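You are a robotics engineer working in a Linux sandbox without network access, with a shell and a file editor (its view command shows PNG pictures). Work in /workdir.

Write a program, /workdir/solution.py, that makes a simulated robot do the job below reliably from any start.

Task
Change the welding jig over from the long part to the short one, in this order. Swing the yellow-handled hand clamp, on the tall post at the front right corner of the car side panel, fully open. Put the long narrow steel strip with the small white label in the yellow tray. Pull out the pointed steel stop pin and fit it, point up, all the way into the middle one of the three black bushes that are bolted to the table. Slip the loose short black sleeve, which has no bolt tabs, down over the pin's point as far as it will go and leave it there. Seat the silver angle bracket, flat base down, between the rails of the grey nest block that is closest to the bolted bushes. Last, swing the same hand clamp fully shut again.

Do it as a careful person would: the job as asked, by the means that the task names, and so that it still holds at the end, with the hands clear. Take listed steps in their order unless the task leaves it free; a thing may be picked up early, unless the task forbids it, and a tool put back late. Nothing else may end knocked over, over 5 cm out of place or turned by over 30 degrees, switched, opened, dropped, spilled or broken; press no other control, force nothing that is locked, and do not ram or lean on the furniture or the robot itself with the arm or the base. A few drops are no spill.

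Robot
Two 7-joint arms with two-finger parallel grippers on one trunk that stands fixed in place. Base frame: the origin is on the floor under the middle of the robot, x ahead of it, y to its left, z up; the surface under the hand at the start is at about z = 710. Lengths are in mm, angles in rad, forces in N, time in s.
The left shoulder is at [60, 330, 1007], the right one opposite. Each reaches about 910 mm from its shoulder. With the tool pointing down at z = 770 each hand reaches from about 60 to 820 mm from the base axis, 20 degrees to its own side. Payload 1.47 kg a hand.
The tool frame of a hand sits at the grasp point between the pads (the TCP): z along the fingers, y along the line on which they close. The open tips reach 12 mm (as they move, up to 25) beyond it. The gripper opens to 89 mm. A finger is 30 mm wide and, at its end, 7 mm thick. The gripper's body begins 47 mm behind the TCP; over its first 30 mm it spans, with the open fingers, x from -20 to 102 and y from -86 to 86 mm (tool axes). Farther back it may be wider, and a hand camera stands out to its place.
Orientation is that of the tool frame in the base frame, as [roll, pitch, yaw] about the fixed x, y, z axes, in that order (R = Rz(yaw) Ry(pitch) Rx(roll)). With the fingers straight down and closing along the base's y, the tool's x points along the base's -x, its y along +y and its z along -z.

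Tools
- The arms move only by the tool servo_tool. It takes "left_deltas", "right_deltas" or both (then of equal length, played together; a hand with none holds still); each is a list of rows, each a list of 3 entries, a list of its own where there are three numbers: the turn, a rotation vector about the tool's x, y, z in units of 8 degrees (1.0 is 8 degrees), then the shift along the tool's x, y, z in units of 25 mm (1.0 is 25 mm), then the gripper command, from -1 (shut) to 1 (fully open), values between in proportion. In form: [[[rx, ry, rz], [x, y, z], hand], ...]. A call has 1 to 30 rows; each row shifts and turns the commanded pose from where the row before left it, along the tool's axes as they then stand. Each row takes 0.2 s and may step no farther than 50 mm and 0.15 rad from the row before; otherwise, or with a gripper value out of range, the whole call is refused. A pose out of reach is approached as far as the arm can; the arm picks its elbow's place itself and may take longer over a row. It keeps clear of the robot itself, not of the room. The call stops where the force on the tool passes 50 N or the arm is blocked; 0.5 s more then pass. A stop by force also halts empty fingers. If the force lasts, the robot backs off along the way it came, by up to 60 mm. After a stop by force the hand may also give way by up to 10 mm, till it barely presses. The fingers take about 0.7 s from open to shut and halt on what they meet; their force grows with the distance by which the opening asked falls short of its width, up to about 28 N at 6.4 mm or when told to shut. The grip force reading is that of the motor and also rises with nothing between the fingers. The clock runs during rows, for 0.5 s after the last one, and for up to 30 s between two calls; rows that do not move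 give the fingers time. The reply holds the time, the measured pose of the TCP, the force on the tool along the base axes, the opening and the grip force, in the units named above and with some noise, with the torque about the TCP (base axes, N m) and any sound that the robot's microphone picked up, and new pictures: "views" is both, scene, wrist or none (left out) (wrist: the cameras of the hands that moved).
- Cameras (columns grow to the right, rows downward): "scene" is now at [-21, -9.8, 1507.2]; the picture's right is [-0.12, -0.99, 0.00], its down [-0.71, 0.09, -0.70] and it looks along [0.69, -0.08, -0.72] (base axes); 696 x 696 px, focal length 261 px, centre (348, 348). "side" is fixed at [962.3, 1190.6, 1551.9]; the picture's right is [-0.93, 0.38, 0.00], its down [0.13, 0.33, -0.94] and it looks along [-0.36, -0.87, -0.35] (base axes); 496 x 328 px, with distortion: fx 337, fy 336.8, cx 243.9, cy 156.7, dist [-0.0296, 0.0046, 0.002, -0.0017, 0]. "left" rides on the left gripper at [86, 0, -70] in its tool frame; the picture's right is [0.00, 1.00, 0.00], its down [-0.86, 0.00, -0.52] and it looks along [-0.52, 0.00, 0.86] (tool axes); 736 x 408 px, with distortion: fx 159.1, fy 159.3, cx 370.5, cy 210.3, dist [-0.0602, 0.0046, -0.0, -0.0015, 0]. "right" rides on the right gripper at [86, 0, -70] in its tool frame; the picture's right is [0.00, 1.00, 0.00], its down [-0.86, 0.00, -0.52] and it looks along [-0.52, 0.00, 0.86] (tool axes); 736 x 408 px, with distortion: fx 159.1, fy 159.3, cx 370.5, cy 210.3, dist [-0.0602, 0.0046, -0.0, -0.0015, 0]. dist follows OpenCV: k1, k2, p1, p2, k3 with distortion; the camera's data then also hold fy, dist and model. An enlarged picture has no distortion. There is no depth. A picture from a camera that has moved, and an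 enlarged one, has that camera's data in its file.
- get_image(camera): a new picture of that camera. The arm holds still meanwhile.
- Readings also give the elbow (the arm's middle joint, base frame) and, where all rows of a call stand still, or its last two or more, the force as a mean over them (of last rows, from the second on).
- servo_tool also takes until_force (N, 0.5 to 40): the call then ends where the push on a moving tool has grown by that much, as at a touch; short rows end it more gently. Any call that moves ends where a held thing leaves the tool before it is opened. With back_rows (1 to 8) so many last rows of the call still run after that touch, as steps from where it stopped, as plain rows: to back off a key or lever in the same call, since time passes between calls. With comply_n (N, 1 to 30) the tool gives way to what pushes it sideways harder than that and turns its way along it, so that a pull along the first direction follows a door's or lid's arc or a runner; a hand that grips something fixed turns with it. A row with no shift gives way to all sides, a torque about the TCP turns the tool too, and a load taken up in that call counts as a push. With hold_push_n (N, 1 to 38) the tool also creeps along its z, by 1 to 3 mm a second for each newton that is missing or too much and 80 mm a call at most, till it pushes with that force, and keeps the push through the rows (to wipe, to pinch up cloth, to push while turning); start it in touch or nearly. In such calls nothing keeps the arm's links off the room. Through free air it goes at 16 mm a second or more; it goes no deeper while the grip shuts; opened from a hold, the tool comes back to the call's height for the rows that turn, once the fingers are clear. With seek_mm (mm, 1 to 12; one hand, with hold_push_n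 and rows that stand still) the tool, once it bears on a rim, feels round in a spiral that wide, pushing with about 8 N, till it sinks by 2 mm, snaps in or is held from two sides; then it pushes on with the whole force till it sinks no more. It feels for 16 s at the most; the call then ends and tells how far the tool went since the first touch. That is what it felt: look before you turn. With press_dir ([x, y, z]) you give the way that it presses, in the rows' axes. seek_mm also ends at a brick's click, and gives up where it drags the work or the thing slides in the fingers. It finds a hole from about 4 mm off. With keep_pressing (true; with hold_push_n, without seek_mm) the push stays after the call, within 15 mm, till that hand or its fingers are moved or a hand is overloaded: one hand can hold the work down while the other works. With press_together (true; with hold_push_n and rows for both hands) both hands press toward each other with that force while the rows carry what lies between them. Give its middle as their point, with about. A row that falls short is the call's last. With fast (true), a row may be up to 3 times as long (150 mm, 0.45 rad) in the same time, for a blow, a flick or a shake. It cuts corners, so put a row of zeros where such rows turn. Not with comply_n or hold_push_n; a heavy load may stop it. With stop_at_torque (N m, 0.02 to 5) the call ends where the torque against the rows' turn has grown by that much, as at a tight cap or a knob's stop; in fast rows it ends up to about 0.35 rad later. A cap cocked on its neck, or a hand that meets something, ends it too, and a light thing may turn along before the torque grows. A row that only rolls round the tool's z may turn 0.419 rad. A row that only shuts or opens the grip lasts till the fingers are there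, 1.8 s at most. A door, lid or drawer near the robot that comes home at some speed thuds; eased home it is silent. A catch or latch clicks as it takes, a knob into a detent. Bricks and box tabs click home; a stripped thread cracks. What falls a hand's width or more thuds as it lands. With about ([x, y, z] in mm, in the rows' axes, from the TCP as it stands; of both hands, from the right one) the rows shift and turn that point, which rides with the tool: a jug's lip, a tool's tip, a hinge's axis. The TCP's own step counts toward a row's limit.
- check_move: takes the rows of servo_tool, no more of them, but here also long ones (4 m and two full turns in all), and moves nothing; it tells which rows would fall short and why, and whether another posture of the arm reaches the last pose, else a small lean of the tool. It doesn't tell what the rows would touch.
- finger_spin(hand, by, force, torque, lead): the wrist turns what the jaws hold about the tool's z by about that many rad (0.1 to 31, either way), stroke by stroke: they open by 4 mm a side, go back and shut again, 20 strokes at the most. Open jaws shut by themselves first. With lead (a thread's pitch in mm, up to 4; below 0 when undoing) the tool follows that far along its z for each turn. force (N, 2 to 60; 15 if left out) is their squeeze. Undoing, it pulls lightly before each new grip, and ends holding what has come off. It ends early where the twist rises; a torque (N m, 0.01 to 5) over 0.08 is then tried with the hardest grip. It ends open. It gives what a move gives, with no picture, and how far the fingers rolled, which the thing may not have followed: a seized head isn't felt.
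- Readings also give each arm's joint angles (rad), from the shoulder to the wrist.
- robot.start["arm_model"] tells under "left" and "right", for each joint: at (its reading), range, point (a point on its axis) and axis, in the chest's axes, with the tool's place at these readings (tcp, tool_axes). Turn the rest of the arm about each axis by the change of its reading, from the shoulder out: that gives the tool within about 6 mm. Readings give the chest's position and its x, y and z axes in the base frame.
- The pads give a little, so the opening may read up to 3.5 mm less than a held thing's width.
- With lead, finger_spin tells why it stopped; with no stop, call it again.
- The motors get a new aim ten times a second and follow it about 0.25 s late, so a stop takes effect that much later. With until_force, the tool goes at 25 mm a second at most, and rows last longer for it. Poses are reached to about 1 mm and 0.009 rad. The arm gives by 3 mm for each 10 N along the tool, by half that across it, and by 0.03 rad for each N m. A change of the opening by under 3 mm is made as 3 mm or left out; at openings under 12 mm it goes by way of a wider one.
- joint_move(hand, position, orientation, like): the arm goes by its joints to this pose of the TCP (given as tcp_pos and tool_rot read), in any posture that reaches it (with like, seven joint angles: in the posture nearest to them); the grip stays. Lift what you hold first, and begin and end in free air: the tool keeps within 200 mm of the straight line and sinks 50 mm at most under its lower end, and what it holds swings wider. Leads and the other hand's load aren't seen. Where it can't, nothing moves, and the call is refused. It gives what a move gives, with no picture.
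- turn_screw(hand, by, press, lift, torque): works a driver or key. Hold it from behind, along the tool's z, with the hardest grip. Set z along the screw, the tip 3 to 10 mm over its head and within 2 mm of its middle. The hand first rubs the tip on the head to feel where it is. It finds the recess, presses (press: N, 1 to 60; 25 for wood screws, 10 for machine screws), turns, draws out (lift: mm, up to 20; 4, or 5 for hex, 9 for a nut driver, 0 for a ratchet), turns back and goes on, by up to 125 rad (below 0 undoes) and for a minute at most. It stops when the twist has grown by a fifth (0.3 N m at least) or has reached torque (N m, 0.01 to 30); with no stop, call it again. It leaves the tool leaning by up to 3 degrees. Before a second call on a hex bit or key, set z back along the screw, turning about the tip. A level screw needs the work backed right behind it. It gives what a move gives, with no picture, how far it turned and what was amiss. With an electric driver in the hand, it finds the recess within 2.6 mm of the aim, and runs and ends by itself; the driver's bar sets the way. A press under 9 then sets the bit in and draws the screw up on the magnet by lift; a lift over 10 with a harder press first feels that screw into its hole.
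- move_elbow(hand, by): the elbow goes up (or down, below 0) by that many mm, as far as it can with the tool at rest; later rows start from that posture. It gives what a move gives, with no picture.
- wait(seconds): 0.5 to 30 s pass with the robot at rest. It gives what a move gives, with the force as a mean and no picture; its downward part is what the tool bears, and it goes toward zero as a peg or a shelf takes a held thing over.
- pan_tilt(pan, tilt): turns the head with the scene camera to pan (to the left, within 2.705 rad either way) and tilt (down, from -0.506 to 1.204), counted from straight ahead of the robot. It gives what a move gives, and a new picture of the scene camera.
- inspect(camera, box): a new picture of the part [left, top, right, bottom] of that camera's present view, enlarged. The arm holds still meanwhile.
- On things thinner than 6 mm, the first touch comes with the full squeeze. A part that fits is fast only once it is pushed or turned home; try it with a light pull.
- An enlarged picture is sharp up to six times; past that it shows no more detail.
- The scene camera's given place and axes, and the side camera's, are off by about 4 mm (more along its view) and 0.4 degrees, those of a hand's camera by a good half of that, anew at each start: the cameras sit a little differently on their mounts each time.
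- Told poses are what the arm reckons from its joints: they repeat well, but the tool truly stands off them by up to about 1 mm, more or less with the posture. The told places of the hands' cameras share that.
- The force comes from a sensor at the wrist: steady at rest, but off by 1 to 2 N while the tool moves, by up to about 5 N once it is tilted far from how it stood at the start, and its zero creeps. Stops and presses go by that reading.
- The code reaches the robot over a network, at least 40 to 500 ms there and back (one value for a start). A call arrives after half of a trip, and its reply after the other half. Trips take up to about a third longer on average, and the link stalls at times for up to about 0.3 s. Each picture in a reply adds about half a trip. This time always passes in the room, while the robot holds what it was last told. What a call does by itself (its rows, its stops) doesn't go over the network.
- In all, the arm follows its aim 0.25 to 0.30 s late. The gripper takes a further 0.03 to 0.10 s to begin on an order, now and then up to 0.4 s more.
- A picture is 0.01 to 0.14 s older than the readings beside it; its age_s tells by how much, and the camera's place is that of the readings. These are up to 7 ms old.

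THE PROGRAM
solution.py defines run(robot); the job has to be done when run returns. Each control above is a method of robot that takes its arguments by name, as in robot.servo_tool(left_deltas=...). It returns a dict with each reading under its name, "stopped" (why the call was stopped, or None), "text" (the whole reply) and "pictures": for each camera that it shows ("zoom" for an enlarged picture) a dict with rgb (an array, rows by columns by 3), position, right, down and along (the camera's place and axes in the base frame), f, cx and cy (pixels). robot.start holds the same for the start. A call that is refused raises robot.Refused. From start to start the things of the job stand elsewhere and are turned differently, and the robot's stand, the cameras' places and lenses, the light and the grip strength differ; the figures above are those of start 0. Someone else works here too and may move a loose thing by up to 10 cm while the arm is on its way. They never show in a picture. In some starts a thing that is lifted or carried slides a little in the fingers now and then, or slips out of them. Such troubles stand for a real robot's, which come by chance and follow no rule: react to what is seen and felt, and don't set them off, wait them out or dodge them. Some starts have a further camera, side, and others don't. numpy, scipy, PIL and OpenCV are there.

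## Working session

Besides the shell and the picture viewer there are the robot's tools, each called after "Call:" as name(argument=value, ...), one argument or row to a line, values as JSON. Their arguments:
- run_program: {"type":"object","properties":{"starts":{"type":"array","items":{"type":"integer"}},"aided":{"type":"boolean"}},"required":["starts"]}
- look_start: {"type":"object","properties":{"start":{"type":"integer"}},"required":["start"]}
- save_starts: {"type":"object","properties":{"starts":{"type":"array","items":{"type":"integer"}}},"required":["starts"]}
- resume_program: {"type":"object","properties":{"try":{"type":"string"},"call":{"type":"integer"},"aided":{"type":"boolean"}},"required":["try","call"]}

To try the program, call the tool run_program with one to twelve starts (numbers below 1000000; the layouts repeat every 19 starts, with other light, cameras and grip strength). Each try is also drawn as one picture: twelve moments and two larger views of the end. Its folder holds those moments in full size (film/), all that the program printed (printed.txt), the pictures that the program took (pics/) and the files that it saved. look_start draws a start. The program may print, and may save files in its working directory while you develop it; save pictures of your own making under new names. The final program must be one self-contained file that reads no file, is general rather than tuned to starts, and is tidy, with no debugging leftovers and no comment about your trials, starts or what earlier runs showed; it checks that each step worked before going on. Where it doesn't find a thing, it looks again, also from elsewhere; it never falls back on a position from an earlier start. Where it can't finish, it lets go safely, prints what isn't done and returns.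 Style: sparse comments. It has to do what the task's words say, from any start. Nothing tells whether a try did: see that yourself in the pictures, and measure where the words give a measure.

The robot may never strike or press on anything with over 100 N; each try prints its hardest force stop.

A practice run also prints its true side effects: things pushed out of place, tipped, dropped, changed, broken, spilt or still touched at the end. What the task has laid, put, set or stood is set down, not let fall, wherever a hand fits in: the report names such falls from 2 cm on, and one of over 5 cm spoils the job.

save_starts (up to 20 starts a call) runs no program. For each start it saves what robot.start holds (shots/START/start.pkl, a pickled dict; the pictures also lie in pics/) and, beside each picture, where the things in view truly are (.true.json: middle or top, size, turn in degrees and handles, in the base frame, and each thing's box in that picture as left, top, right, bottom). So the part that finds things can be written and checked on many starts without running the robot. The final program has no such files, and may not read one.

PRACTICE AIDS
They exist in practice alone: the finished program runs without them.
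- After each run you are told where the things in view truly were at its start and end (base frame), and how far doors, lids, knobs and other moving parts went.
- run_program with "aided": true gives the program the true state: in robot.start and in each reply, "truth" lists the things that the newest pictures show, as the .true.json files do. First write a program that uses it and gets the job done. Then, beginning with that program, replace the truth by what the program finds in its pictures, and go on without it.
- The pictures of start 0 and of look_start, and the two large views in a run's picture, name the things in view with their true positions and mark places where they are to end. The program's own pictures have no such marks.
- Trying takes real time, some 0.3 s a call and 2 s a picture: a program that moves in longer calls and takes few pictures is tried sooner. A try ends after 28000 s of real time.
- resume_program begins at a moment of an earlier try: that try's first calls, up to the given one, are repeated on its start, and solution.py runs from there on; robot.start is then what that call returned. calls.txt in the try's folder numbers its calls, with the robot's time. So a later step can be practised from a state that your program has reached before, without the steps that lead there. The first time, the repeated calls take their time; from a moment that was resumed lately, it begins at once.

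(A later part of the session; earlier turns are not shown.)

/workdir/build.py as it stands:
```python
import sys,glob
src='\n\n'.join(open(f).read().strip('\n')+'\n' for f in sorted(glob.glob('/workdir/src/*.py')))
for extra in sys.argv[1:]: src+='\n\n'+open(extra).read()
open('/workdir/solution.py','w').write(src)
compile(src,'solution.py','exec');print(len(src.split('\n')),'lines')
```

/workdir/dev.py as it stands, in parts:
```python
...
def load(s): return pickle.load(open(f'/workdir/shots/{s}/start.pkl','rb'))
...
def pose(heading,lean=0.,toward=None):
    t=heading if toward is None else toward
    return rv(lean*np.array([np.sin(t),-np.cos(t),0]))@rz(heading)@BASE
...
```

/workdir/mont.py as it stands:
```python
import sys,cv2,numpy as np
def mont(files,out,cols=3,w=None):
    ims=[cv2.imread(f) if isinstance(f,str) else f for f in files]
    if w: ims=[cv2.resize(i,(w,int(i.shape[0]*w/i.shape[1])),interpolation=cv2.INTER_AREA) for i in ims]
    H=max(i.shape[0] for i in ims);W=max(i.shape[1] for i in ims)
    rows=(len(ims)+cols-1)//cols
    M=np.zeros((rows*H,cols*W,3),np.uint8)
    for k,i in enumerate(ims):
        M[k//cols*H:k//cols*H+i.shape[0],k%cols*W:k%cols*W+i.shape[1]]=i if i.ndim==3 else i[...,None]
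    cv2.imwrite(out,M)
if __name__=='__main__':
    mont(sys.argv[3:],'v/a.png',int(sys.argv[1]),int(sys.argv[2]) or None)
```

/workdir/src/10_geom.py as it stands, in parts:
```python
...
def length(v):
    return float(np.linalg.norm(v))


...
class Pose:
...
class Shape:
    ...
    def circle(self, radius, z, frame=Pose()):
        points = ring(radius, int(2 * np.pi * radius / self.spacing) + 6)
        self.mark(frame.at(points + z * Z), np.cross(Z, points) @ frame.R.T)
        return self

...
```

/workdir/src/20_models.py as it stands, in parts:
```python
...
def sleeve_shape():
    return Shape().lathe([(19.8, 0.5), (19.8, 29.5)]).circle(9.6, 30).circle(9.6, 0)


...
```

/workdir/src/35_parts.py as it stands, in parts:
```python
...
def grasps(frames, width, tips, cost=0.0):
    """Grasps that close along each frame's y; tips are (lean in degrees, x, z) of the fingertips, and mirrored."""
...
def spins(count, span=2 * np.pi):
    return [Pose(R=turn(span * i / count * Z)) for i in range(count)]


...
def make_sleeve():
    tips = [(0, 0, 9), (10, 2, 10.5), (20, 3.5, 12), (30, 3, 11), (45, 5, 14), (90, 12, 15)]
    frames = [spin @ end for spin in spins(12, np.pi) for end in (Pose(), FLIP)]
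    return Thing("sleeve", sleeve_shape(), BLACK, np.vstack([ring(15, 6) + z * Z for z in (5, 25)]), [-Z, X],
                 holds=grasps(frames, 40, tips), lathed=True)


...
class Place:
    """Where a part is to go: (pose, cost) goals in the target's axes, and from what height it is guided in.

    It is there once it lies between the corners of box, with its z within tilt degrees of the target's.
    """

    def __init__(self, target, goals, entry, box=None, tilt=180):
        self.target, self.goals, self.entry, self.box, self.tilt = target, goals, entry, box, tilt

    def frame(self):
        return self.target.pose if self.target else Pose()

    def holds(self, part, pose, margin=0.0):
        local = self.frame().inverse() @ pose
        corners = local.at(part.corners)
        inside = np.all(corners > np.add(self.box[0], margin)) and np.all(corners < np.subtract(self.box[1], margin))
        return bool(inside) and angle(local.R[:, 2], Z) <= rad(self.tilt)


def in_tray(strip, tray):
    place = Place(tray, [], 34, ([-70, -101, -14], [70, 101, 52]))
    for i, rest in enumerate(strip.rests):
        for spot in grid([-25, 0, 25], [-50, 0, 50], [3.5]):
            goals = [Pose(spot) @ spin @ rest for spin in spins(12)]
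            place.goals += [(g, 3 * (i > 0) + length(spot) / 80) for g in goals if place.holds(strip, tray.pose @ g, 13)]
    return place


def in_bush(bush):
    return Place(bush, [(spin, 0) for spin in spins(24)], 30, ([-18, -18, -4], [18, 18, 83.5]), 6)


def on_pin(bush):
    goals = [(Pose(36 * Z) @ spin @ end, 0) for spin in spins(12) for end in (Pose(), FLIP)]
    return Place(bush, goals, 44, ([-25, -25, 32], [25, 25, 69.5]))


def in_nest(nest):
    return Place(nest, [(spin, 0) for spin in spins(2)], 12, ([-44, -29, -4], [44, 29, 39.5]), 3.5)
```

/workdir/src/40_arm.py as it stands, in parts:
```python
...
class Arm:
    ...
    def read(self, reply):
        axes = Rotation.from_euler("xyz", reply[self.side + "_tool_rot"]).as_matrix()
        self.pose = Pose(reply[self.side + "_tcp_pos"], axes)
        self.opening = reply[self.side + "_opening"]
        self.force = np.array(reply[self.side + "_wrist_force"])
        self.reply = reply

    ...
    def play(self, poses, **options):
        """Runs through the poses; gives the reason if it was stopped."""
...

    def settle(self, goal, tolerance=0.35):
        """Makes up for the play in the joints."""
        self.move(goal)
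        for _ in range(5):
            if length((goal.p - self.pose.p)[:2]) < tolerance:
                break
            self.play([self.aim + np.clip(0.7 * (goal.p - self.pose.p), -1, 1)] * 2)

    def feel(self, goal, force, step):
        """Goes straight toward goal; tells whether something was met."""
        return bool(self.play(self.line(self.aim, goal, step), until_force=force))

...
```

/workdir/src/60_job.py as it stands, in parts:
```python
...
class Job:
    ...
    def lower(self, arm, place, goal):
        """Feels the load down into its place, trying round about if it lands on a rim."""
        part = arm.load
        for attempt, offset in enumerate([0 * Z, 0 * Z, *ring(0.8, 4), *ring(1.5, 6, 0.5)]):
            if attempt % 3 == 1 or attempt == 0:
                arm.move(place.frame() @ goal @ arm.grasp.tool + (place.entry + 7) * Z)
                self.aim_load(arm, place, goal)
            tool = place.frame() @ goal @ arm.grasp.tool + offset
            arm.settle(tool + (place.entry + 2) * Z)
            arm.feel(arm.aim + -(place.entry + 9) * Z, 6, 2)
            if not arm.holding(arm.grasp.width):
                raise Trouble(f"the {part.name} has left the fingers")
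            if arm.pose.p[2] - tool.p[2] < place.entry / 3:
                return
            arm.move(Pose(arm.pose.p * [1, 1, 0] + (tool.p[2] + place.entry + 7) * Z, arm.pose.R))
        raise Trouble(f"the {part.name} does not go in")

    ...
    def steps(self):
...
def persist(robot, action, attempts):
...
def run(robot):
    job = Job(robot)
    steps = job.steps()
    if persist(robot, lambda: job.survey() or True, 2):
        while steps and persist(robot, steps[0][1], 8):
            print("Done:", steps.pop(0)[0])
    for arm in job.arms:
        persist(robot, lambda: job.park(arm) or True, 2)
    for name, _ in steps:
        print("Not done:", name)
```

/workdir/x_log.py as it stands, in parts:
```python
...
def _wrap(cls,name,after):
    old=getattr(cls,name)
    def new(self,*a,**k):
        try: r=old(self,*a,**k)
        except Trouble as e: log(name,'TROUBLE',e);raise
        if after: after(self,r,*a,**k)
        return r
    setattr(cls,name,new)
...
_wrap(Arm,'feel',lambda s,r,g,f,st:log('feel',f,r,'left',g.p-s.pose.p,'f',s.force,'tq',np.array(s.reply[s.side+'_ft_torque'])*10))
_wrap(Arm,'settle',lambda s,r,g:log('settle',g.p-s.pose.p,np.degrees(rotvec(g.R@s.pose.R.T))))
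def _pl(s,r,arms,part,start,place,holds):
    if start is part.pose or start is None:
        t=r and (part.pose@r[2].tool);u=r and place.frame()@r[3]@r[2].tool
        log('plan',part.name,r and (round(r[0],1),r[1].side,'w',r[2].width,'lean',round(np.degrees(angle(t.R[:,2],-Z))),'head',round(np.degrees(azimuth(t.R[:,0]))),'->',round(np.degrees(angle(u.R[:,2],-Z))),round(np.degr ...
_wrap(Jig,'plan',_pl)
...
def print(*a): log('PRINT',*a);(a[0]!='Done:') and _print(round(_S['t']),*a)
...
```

```bash
cd /workdir && sed -n '12,75p' runs/010_start1/log.txt | cut -c1-220
```

```text
  62.5 #20 grip right 0 -> 27.4 p [ 749.   -71.6 1317.3] f [ 1.7  2.4 -0.3] q [-1.8 -0.9  1.6  1.3  1.2  0.4 -0.3]
  75.5 #23 pulled True -60.2 f [ 3.6  5.9 -0.8] open 27.4
  76.8 #24 grip right 89 -> 88.9 p [ 577.5  -87.8 1256.9] f [ 2.5  3.1 -1.3] q [-1.9 -1.5  1.7  1.6  1.3 -1.4  0.5]
  89.5 #30 clamp 1 [ 701.7  -74.9 1175.8] lean -57.2 yaw 5.2 err [0.7 0.1 0.8] now 74.9 003_clamp
  89.5 #30 PRINT Done: open the hand clamp
  89.5 #30 plan strip (np.float64(1.9), 'left', 'w', 2.8, 'lean', 8, 'head', 1, '->', 0, -79)
  94.7 #32 sight strip True [0.86] d [ 1.  -4.5 -0.8] [556.  324.1 749.3] tilt 9.9 yaw -89.4 err [0.8 3.2 1.1] tilt 10 yaw -90.0 004_strip
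  94.7 #32 plan strip (np.float64(2.1), 'left', 'w', 2.8, 'lean', 10, 'head', 1, '->', 0, -79)
  96.0 #34 sight strip True [0.95] d [-0.1  0.  -0.5] [555.9 324.1 748.8] tilt 9.8 yaw -89.4 err [0.7 3.1 0.6] tilt 10 yaw -90.0 005_strip
 100.3 #37 feel 5 False left [-0.2 -0.7  0.1] f [-0.1 -0.1  0.1] tq [ 0.  -0.2  0.1]
 101.5 #38 feel 5 False left [ 0.2 -0.4  0.2] f [ 0.1 -0.5  0. ] tq [0.5 0.3 0. ]
 102.6 #39 grip left 0 -> 2.9 p [555.8 282.1 788.2] f [ 0.2  0.  -0.1] q [-0.7  0.5  0.8  2.1 -0.3  0.6  0.2]
 104.7 #40 feel 20 False left [ 0.1 -0.7 -0.5] f [-0.1 -0.1 -1.1] tq [-0.3 -0.2  0.1]
 108.5 #42 in hand strip [0.88] d [-1.6 -1.9  2.4] [-0.5 -1.9 -0. ] err [ 4.4  3.5 -1.6] tilt 1 yaw -170.0
 108.5 #42 sight tray True [0.79] d [ 1.3 -2.6  0.6] [ 303.4 -142.4  710.3] tilt 3.1 yaw -79.0 err [2.7 2.7 1. ] tilt 0 yaw 101.0 006_tray
 109.8 #44 in hand strip [0.84] d [-0.8 -0.2  1.3] [ 1.  -1.3  0.6] err [ 4.9  4.1 -2.7] tilt 2 yaw -170.0
 109.8 #44 sight tray True [0.9] d [ 0.5 -1.7 -1.3] [ 303.9 -144.1  709. ] tilt 1.5 yaw -78.8 err [ 3.4  1.8 -0.2] tilt 0 yaw 101.0 007_tray
 117.0 #51 settle [ 0.5  0.8 -0.5] [ 0.1 -0.2 -0.1]
 122.2 #52 feel 6 True left [-1.   0.2 -2.8] f [ 0.1 -0.2  0.8] tq [ 1.1 -0.9  0.3]
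 123.2 #53 grip left 25 -> 24.8 p [ 256.3 -155.2  746.6] f [ 0.3 -0.4 -0.1] q [ 0.4  0.7  0.9  2.  -0.8  0.7  0.3]
 125.7 #56 sight strip True [0.83] d [-1.4 -2.8  3.7] [ 303.3 -147.3  713.6] tilt 0.3 yaw -168.5 err [ 3.3  1.7 -0.4] tilt 0 yaw -169.0 008_strip
 125.7 #56 PRINT Done: put the strip in the tray
 125.7 #56 plan pin (np.float64(0.8), 'right', 'w', 18, 'lean', 1, 'head', 0, '->', 0, 45)
 138.7 #60 sight pin True [0.7, 0.28] d [-3.6 -7.5  0.5] [ 529.9 -281.3  709.4] tilt 0.2 yaw 179.9 err [-0.1 -1.1 -0.6] tilt 0 yaw -90.0 009_pin
 138.7 #60 plan pin (np.float64(0.8), 'right', 'w', 18, 'lean', 0, 'head', 0, '->', 0, 45)
 140.1 #62 sight pin True [0.72, 0.71] d [-0.  -0.   0.7] [ 529.9 -281.3  710.1] tilt 0.2 yaw 179.9 err [ 0.  -1.2  0.1] tilt 0 yaw -90.0 010_pin
 143.6 #64 feel 5 False left [ 0.3 -0.1  0.2] f [-0.3  0.  -0.3] tq [ 0.1 -0.4  0. ]
 144.8 #65 feel 5 False left [-0.1 -0.4 -0.4] f [-0.3 -0.4 -0.2] tq [ 0.6 -0.6 -0.1]
 146.0 #66 grip right 0 -> 18.0 p [ 530.2 -280.7  774.7] f [-0.1 -0.3 -0.1] q [-0.7  0.5  0.8  2.2 -0.6  0.7  0.5]
 148.0 #67 feel 20 False left [ 0.3 -0.3 -0.3] f [ 0.  -0.4 -1.1] tq [ 0.7 -0.1  0. ]
 151.2 #69 in hand pin [0.86] d [-0.4  0.1 -0.5] [-0.2 -0.8  0. ] err [ 0.7 -1.6  1. ] tilt 1 yaw -45.0
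 151.2 #69 sight bush True [0.71] d [-1.1 -9.3 -0.9] [530.8  98.2 708.1] tilt 1.7 yaw -179.2 err [ 0.8 -1.8 -1.9] 011_bush
 152.6 #71 in hand pin [0.88] d [ 0.2 -0.2 -0.2] [ 0.3 -0.3  0. ] err [-0.3 -1.1  1. ] tilt 3 yaw -44.0
 152.6 #71 sight bush True [0.7] d [-0.2  0.7  1.1] [530.6  98.9 709.2] tilt 0.4 yaw -179.6 err [ 0.6 -1.1 -0.8] 012_bush
 155.1 #73 settle [ 0.1 -0.2 -0.4] [-0.1  0.2  0.1]
 159.7 #74 feel 6 True left [ 0.5 -0.2 -8.3] f [-0.1 -0.1 -0.3] tq [ 0.3  0.3 -0.1]
 160.8 #75 grip right 40 -> 40.0 p [530.6  98.9 774.7] f [-0.3 -0.3 -0.3] q [ 0.2  1.   0.8  1.4 -0.8  1.   0.4]
 163.4 #78 sight pin True [0.82] d [ 0.1  0.2 -0.4] [531.2  99.  710.4] tilt 0.3 yaw -134.7 err [ 1.2 -0.8  0.4] tilt 0 yaw -44.0 013_pin
 163.4 #78 PRINT Done: fit the pin into the middle bush
 163.4 #78 plan sleeve (np.float64(0.2), 'left', 'w', 40, 'lean', 1, 'head', -30, '->', 0, -30)
 176.3 #82 sight sleeve True [0.91] d [1.  4.7 0.8] [397.2  67.  709. ] tilt 0.1 yaw -0.0 err [ 1.2  2.  -1. ] tilt 0 yaw 121.0 014_sleeve
 176.3 #82 plan sleeve (np.float64(0.0), 'left', 'w', 40, 'lean', 0, 'head', -30, '->', 0, -30)
 177.6 #84 sight sleeve True [0.95] d [-0.1 -0.1  0.3] [397.2  66.9 709.3] tilt 0.1 yaw -0.0 err [ 1.2  1.9 -0.7] tilt 0 yaw 121.0 015_sleeve
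 180.9 #86 feel 5 False left [-0.1  0.5  0.7] f [ 0.2 -0.4  0.1] tq [0.5 0.3 0. ]
 182.1 #87 feel 5 False left [-0.3  0.5 -0.1] f [ 0.5 -0.4  0.5] tq [0.6 0.7 0. ]
 183.6 #88 grip left 0 -> 42.8 p [397.6  66.8 742.4] f [0.4 0.  0.4] q [-0.4  0.6  1.   2.3 -1.   0.7  0.8]
 185.6 #89 feel 20 False left [-0.   0.7 -0.7] f [ 0.5 -0.3 -2.4] tq [ 0.5  0.6 -0.1]
 188.2 #91 in hand sleeve [0.84] d [-0.2  0.  -0. ] [ 0.3  0.  -0. ] err [ 1.4  2.5 -1.1] tilt 0 yaw 121.0
 188.2 #91 sight bush True [0.78] d [-0.3  4.1 -1.5] [530.3 103.  707.7] tilt 0.4 yaw -179.8 err [ 0.3  3.  -2.3] 016_bush
 189.5 #93 in hand sleeve [0.84] d [-0.  0. -0.] [0.1 0.1 0. ] err [ 0.8  2.8 -0.9] tilt 0 yaw 121.0
 189.5 #93 sight bush True [0.74] d [ 0.2 -0.1 -0.2] [530.5 102.9 707.6] tilt 0.4 yaw -179.8 err [ 0.5  2.9 -2.4] 017_bush
 192.8 #96 settle [-0.2  0.1  0.4] [0.1 0.1 0.1]
 195.6 #97 feel 6 True left [ -0.4   0.5 -37.2] f [ 0.5 -0.3 -2.2] tq [ 0.3  0.4 -0.2]
 197.6 #100 in hand sleeve [0.84] d [ 0. -0. -0.] [ 0.1 -0.2 -0. ] err [ 1.2  2.9 -0.8] tilt 1 yaw 121.0
 197.6 #100 sight bush True [0.77] d [-0.4  0.   0. ] [530.  102.9 707.6] tilt 0.5 yaw -179.7 err [ 0.   2.9 -2.4] 018_bush
 198.9 #101 settle [ 0.  -0.1  0.1] [-0.2  0.1  0.2]
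 201.7 #102 feel 6 True left [  0.2  -0.2 -37.1] f [ 0.7 -0.5 -1.9] tq [0.3 0.  0. ]
 206.6 #107 settle [ 0.  -0.3 -0.7] [ 0.2 -0.2  0.1]
 209.4 #108 feel 6 True left [  0.3   0.5 -36.9] f [ 0.5 -0.2 -2.4] tq [0.4 0.4 0. ]
 211.4 #110 settle [ 0.  -0.3  0.1] [ 0.2 -0.2  0.1]
 214.1 #111 feel 6 True left [ -0.3   0.4 -37.4] f [ 0.9 -0.4 -1.7] tq [ 0.3  0.5 -0.1]
 216.1 #114 in hand sleeve [0.83] d [-0.2 -0.   0.1] [0.3 0.1 0. ] err [ 0.8  2.9 -0.9] tilt 2 yaw 121.0
 216.1 #114 sight bush True [0.74] d [ 0.2  0.3 -0.1] [530.2 103.2 707.4] tilt 0.6 yaw -179.5 err [ 0.2  3.2 -2.6] 019_bush
 220.3 #118 settle [-0.3  0.1 -0. ] [-0.4  0.3 -0.1]
```

```bash
cd /workdir && python3 mont.py 2 736 runs/010_start1/{005_strip,007_tray,012_bush,017_bush,015_sleeve,003_clamp}.jpg && cat > x_exp.py <<'E'
np.set_printoptions(precision=1,suppress=True,linewidth=200)
def bare(robot,side,width):
    a=Arm.__new__(Arm);a.robot=robot;a.side=side;a.shoulder=np.array([60,330 if side=='left' else -330,1007.]);a.read(robot.start);a.aim=a.pose;a.width=width;return a
def show(a,tag,name=None):
    t=[{k:v for k,v in t.items() if k in('centre','tilt')} for t in a.reply.get('truth') or [] if t['name'] in(name or ())]
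    print(tag,a.pose.p,'f',a.force,'tq',np.array(a.reply[a.side+'_ft_torque'])*10,a.opening,(a.reply['stopped'] or '')[:60],t)
E
cat > x_e1.py <<'E'
def run(robot):
    a=bare(robot,'left',0);top=a.aim;N=('spare bush','locating pin');show(a,'start')
    for k in range(1,19):
        a.play([top+(-10-k*.5)*Z]*3,views='wrist' if k in(6,12,18) else 'none');show(a,f'{10+k*.5}',N if k in(6,12,18) else None)
        if length(a.force)>22: break
    print(a.reply['text'][-300:])
E
python3 build.py x_exp.py x_e1.py
```

```text
1318 lines
```

View /workdir/v/a.png

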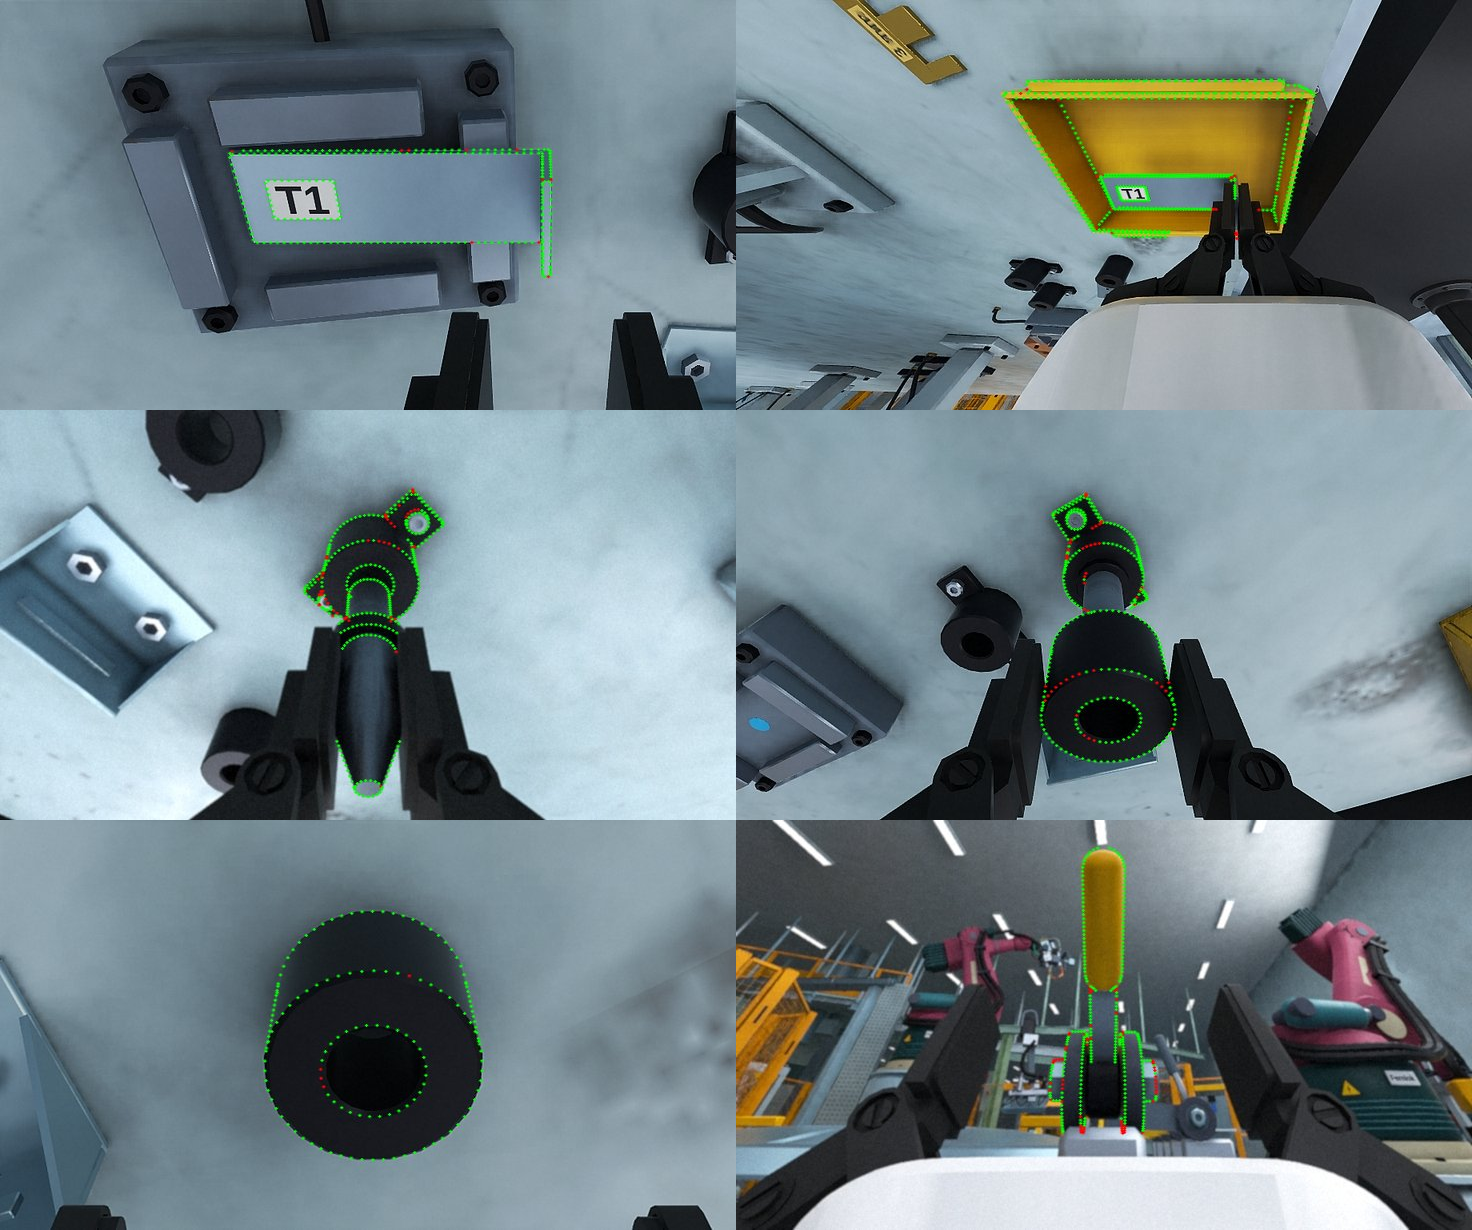

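Call:
resume_program(
  try="010_start1",
  call=96,
  aided=true,
)

```text
start 1: the program ran to its end; ended at 214 s after 18 calls; force stops 0; side effects: spare bush is still touched; picture: runs/011_start1/film.png
truly, at the start (base frame, mm): front right hand clamp middle [773.0, -68.0, 1195.0], turned to -0.0 degrees (shut 0.0, open 75.0); test coupon middle [555.0, 323.0, 760.0], turned -90.0 degrees; pin tray middle [301.0, -146.0, 727.0], turned 101.0 degrees; locating pin middle [530.0, -280.0, 750.0], turned -90.0 degrees; middle pin bush top [530.0, 100.0, 710.0], turned -90.0 degrees; spare bush middle [396.0, 65.0, 725.0], turned 121.0 degrees; gusset bracket middle [427.0, 169.0, 728.0], turned 79.0 degrees; right bracket nest top [550.0, 340.0, 740.0], turned -90.0 degrees
truly, at the end (base frame, mm): front right hand clamp middle [701.0, -75.0, 1250.0], turned to 74.9 degrees (shut 0.0, open 75.0); test coupon middle [300.0, -149.0, 726.0], turned -169.0 degrees; pin tray middle [301.0, -146.0, 727.0], turned 101.0 degrees; locating pin middle [530.0, 100.0, 750.0], turned -44.0 degrees; middle pin bush top [530.0, 100.0, 710.0], turned -90.0 degrees; spare bush middle [530.0, 100.0, 790.0], turned 121.0 degrees; gusset bracket middle [427.0, 169.0, 728.0], turned 79.0 degrees; right bracket nest top [550.0, 340.0, 740.0], turned -90.0 degrees; shim middle [500.0, -215.0, 711.0], turned -65.0 degrees; shim middle [610.0, -275.0, 712.0], turned -125.0 degrees
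truly, parts that move: front right hand clamp turns from 0 (shut) to 75 (open) degrees: -0 at the start, -0 to 74.9 on the way, 74.9 at the end
start [531.8 102.5 822.4] f [ 0.1 -0.4 -1.9] tq [ 0.5  0.2 -0.1] 42.8  []
10.5 [531.6 102.7 811.9] f [ 0.2 -0.2 -2.5] tq [0.2 0.3 0. ] 42.8  []
11.0 [531.6 102.7 812.1] f [ 0.3 -0.3 -2.5] tq [0.3 0.3 0. ] 42.8  []
11.5 [531.5 102.7 811.4] f [ 0.1 -0.5 -2.5] tq [ 0.7  0.  -0.1] 42.8  []
12.0 [531.3 102.6 810.8] f [ 0.2 -0.5 -2.3] tq [ 0.8  0.2 -0.1] 42.8  []
12.5 [531.4 102.6 810.9] f [ 0.2 -0.5 -2.4] tq [ 0.7  0.2 -0.1] 42.8  []
13.0 [531.5 102.9 810.2] f [ 0.1 -0.3 -2.2] tq [0.4 0.2 0. ] 42.8  [{'centre': [530.0, 100.0, 750.0], 'tilt': 0}, {'centre': [530.0, 100.0, 793.0], 'tilt': 0}]
13.5 [531.6 102.9 809.4] f [ 0.3 -0.4 -2.2] tq [0.5 0.5 0. ] 42.8  []
14.0 [531.5 103.  808.7] f [ 0.6 -0.4 -2.4] tq [0.6 0.7 0. ] 42.8  []
14.5 [531.5 103.  808.8] f [ 0.5 -0.4 -2.4] tq [ 0.6  0.7 -0.1] 42.8  []
15.0 [531.6 102.9 807.8] f [ 0.5 -0.4 -2.1] tq [ 0.5  0.2 -0.1] 42.8  []
15.5 [531.8 103.  807.3] f [ 0.6 -0.6 -2.1] tq [ 0.8  0.2 -0.1] 42.8  []
16.0 [531.8 103.  807.3] f [ 0.5 -0.6 -2.2] tq [ 0.9  0.1 -0.1] 42.8  [{'centre': [530.0, 100.0, 750.0], 'tilt': 0}, {'centre': [530.0, 100.0, 790.0], 'tilt': 0}]
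16.5 [531.9 103.  806.8] f [ 0.7 -0.3 -1.7] tq [0.5 0.5 0. ] 42.8  []
17.0 [531.8 103.  806.7] f [ 0.2 -0.1 -0.2] tq [0.6 0.6 0. ] 42.8  []
17.5 [531.8 103.  806.7] f [ 0.5 -0.2  0. ] tq [0.4 0.7 0. ] 42.8  []
18.0 [531.8 103.  806.7] f [-0.1  0.2  2.7] tq [0.6 0.8 0. ] 42.8  []
18.5 [531.8 103.  806.7] f [0.  0.1 2.7] tq [0.7 0.8 0. ] 42.8  []
19.0 [531.8 103.  806.6] f [-0.8  0.8  4.9] tq [0.9 1.1 0. ] 42.8  [{'centre': [530.0, 100.0, 750.0], 'tilt': 0}, {'centre': [530.0, 100.0, 790.0], 'tilt': 1}]
int angles: [-1.323, -0.255, 0.49, 2.161, 0.126, 1.21, 1.286]
right_elbow: [77.0, -296.0, 1302.0]
left joints allow a turn about the tool's z of: [3.665, -2.967]
chest position: [-0.0, -0.0, 1007.0]
chest axes: [[1.0, 0.0, 0.0001], [0.0, 1.0, 0.0], [-0.0001, 0.0, 1.0]]
head pan, tilt: [0.002, 0.798]
```

```bash
cd /workdir && python3 -c "
import cv2
a=cv2.imread('start0/pics/000_side.png')[190:290,190:496];b=cv2.imread('runs/010_start1/015_sleeve.jpg')[140:380,240:500]
from mont import mont
c=cv2.imread(sorted(__import__('glob').glob('runs/011_start1/pics/*left.png'))[-1])[130:330,270:470]
import pickle,numpy as np
d=cv2.imdecode(pickle.load(open('runs/010_start1/015_sleeve.pkl','rb'))['png'],1)[140:380,240:500,::-1]
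d=np.clip(d.astype(float)*4,0,255).astype('uint8')
mont([cv2.resize(a,None,fx=3,fy=3,interpolation=cv2.INTER_CUBIC),cv2.resize(d,None,fx=2,fy=2)],'v/a.png',1)
"
```

```text
(no output)
```

View /workdir/v/a.png

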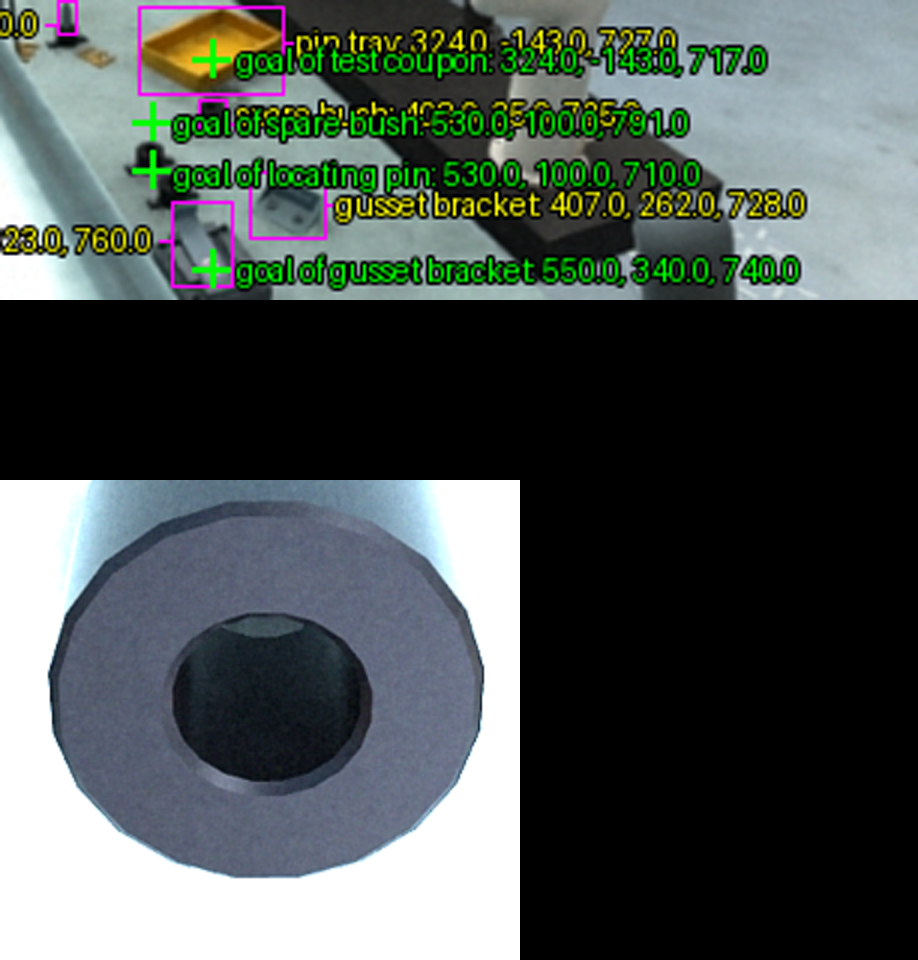

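```bash
cd /workdir && python3 - <<'E'
s=open('src/20_models.py').read()
s=s.replace(".circle(9.6, 30).circle(9.6, 0)",".circle(9.5, 30).circle(8.5, 29).circle(9.5, 0).circle(8.5, 1)")
open('src/20_models.py','w').write(s)
s=open('src/35_parts.py').read()
s=s.replace("holds=grasps(frames, 40, tips)","holds=grasps(frames, 41, tips)")
s=s.replace('''    It is there once it lies between the corners of box, with its z within tilt degrees of the target's.
    """

    def __init__(self, target, goals, entry, box=None, tilt=180):
        self.target, self.goals, self.entry, self.box, self.tilt = target, goals, entry, box, tilt
''','''    It has to be aimed within play, and is there once it lies in box with its z within tilt degrees of the target's.
    """

    def __init__(self, target, goals, entry, play=3, box=None, tilt=180):
        self.target, self.goals, self.entry, self.play, self.box, self.tilt = target, goals, entry, play, box, tilt
''')
s=s.replace("Place(tray, [], 34, (","Place(tray, [], 34, 3, (")
s=s.replace("for spin in spins(24)], 30, (","for spin in spins(24)], 30, 0.5, (")
s=s.replace("Pose(36 * Z) @ spin @ end","Pose(65 * Z) @ spin @ end").replace("Place(bush, goals, 44, ([-25, -25, 32], [25, 25, 69.5]))","Place(bush, goals, 15, 0.7, ([-25, -25, 32], [25, 25, 100]))")
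s=s.replace("for spin in spins(2)], 12, (","for spin in spins(2)], 12, 0.35, (")
open('src/35_parts.py','w').write(s)
s=open('src/40_arm.py').read()
s=s.replace("def settle(self, goal, tolerance=0.35):","def settle(self, goal, tolerance):")
open('src/40_arm.py','w').write(s)
s=open('src/60_job.py').read()
s=s.replace("arm.settle(tool + (place.entry + 2) * Z)","arm.settle(tool + (place.entry + 2) * Z, place.play)")
s=s.replace("arm.feel(arm.aim + -(place.entry + 9) * Z, 6, 2)","arm.feel(arm.aim + -(place.entry + 35) * Z, 8, 2.4)")
s=s.replace("while steps and persist(robot, steps[0][1], 8)","while steps and persist(robot, steps[0][1], 4)")
open('src/60_job.py','w').write(s)
s=open('x_log.py').read()
s=s.replace("_wrap(Arm,'settle',lambda s,r,g:","_wrap(Arm,'settle',lambda s,r,g,t:").replace("(round(r[0],1),r[1].side","(round(float(r[0]),1),r[1].side")
open('x_log.py','w').write(s)
E
python3 build.py x_log.py
```

```text
1385 lines
```

Call:
run_program(
  starts=[0,1,12,4],
  aided=true,
)

```text
start 0: the program ran to its end; ended at 325 s after 149 calls; force stops 0; side effects: none; picture: runs/012_start0/film.png
truly, at the start (base frame, mm): front right hand clamp middle [773.0, -68.0, 1195.0], turned to -0.0 degrees (shut 0.0, open 75.0); test coupon middle [555.0, 323.0, 760.0], turned -90.0 degrees; pin tray middle [324.0, -143.0, 727.0], turned -69.0 degrees; locating pin middle [530.0, -280.0, 750.0], turned -90.0 degrees; middle pin bush top [530.0, 100.0, 710.0], turned -90.0 degrees; spare bush middle [408.0, 35.0, 725.0], turned -128.0 degrees; gusset bracket middle [407.0, 262.0, 728.0], turned 117.0 degrees; right bracket nest top [550.0, 340.0, 740.0], turned -90.0 degrees
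truly, at the end (base frame, mm): front right hand clamp middle [773.0, -68.0, 1195.0], turned to -0.0 degrees (shut 0.0, open 75.0); test coupon middle [325.0, -145.0, 726.0], turned -159.0 degrees; pin tray middle [324.0, -143.0, 727.0], turned -69.0 degrees; locating pin middle [529.0, 100.0, 750.0], turned -40.0 degrees; middle pin bush top [530.0, 100.0, 710.0], turned -90.0 degrees; spare bush middle [529.0, 100.0, 790.0], turned -120.0 degrees; gusset bracket middle [550.0, 340.0, 758.0], turned 90.0 degrees; right bracket nest top [550.0, 340.0, 740.0], turned -90.0 degrees
truly, parts that move: front right hand clamp turns from 0 (shut) to 75 (open) degrees: -0 at the start, -0 to 75 on the way, -0 at the end
t 325 calls 149 cpu 50

start 1: the program ran to its end; ended at 357 s after 187 calls; force stops 0; side effects: none; picture: runs/012_start1/film.png
truly, at the start (base frame, mm): front right hand clamp middle [773.0, -68.0, 1195.0], turned to -0.0 degrees (shut 0.0, open 75.0); test coupon middle [555.0, 323.0, 760.0], turned -90.0 degrees; pin tray middle [301.0, -146.0, 727.0], turned 101.0 degrees; locating pin middle [530.0, -280.0, 750.0], turned -90.0 degrees; middle pin bush top [530.0, 100.0, 710.0], turned -90.0 degrees; spare bush middle [396.0, 65.0, 725.0], turned 121.0 degrees; gusset bracket middle [427.0, 169.0, 728.0], turned 79.0 degrees; right bracket nest top [550.0, 340.0, 740.0], turned -90.0 degrees
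truly, at the end (base frame, mm): front right hand clamp middle [773.0, -68.0, 1195.0], turned to -0.0 degrees (shut 0.0, open 75.0); test coupon middle [302.0, -147.0, 726.0], turned -169.0 degrees; pin tray middle [301.0, -146.0, 727.0], turned 101.0 degrees; locating pin middle [529.0, 100.0, 750.0], turned -45.0 degrees; middle pin bush top [530.0, 100.0, 710.0], turned -90.0 degrees; spare bush middle [530.0, 100.0, 790.0], turned 164.0 degrees; gusset bracket middle [550.0, 340.0, 758.0], turned 90.0 degrees; right bracket nest top [550.0, 340.0, 740.0], turned -90.0 degrees
truly, parts that move: front right hand clamp turns from 0 (shut) to 75 (open) degrees: -0 at the start, -0 to 74.8 on the way, -0 at the end
185 Trouble: the fingers missed the sleeve
313 Trouble: the right hand did not get there (out of reach)
t 357 calls 187 cpu 72

start 12: the program ran to its end; ended at 382 s after 230 calls; force stops 0; side effects: none; picture: runs/012_start12/film.png
truly, at the start (base frame, mm): front right hand clamp middle [873.0, -68.0, 1195.0], turned to -0.0 degrees (shut 0.0, open 75.0); test coupon middle [655.0, 323.0, 760.0], turned -90.0 degrees; pin tray middle [428.0, -231.0, 727.0], turned 62.0 degrees; locating pin middle [630.0, -280.0, 750.0], turned -90.0 degrees; middle pin bush top [630.0, 100.0, 710.0], turned -90.0 degrees; spare bush middle [485.0, 66.0, 725.0], turned 105.0 degrees; gusset bracket middle [499.0, 222.0, 728.0], turned -76.0 degrees; right bracket nest top [650.0, 340.0, 740.0], turned -90.0 degrees
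truly, at the end (base frame, mm): front right hand clamp middle [801.0, -75.0, 1250.0], turned to 75.0 degrees (shut 0.0, open 75.0); test coupon middle [429.0, -233.0, 726.0], turned 152.0 degrees; pin tray middle [428.0, -231.0, 727.0], turned 62.0 degrees; locating pin middle [630.0, 100.0, 750.0], turned -59.0 degrees; middle pin bush top [630.0, 100.0, 710.0], turned -90.0 degrees; spare bush middle [631.0, 100.0, 790.0], turned 105.0 degrees; gusset bracket middle [651.0, 340.0, 758.0], turned 90.0 degrees; right bracket nest top [650.0, 340.0, 740.0], turned -90.0 degrees
truly, parts that move: front right hand clamp turns from 0 (shut) to 75 (open) degrees: -0 at the start, -0 to 75 on the way, 75 at the end
87 Trouble: the right hand did not get there (out of reach)
321 Trouble: the hand clamp is out of reach
342 Trouble: the hand clamp is out of reach
362 Trouble: the hand clamp is out of reach
382 Trouble: the hand clamp is out of reach
382 Not done: shut the hand clamp
t 382 calls 230 cpu 54

start 4: the program ran to its end; ended at 158 s after 97 calls; force stops 0; side effects: none; picture: runs/012_start4/film.png
truly, at the start (base frame, mm): front right hand clamp middle [823.0, -118.0, 1195.0], turned to -0.0 degrees (shut 0.0, open 75.0); test coupon middle [605.0, 273.0, 760.0], turned -90.0 degrees; pin tray middle [350.0, -125.0, 727.0], turned -158.0 degrees; locating pin middle [580.0, -330.0, 750.0], turned -90.0 degrees; middle pin bush top [580.0, 50.0, 710.0], turned -90.0 degrees; spare bush middle [450.0, 46.0, 725.0], turned 37.0 degrees; gusset bracket middle [422.0, 133.0, 728.0], turned -150.0 degrees; right bracket nest top [600.0, 290.0, 740.0], turned -90.0 degrees
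truly, at the end (base frame, mm): front right hand clamp middle [751.0, -125.0, 1250.0], turned to 75.0 degrees (shut 0.0, open 75.0); test coupon middle [605.0, 273.0, 760.0], turned -90.0 degrees; pin tray middle [350.0, -125.0, 727.0], turned -158.0 degrees; locating pin middle [580.0, -330.0, 750.0], turned -90.0 degrees; middle pin bush top [580.0, 50.0, 710.0], turned -90.0 degrees; spare bush middle [450.0, 46.0, 725.0], turned 37.0 degrees; gusset bracket middle [422.0, 133.0, 728.0], turned -150.0 degrees; right bracket nest top [600.0, 290.0, 740.0], turned -90.0 degrees
truly, parts that move: front right hand clamp turns from 0 (shut) to 75 (open) degrees: -0 at the start, -0 to 75 on the way, 75 at the end
88 Trouble: the right hand did not get there (out of reach)
121 Trouble: the hand clamp is out of reach
140 Trouble: the hand clamp is out of reach
158 Trouble: the hand clamp is out of reach
158 Not done: open the hand clamp
158 Not done: put the strip in the tray
158 Not done: fit the pin into the middle bush
158 Not done: slip the sleeve over the pin
158 Not done: seat the bracket in the nest
158 Not done: shut the hand clamp
t 158 calls 97 cpu 45
```

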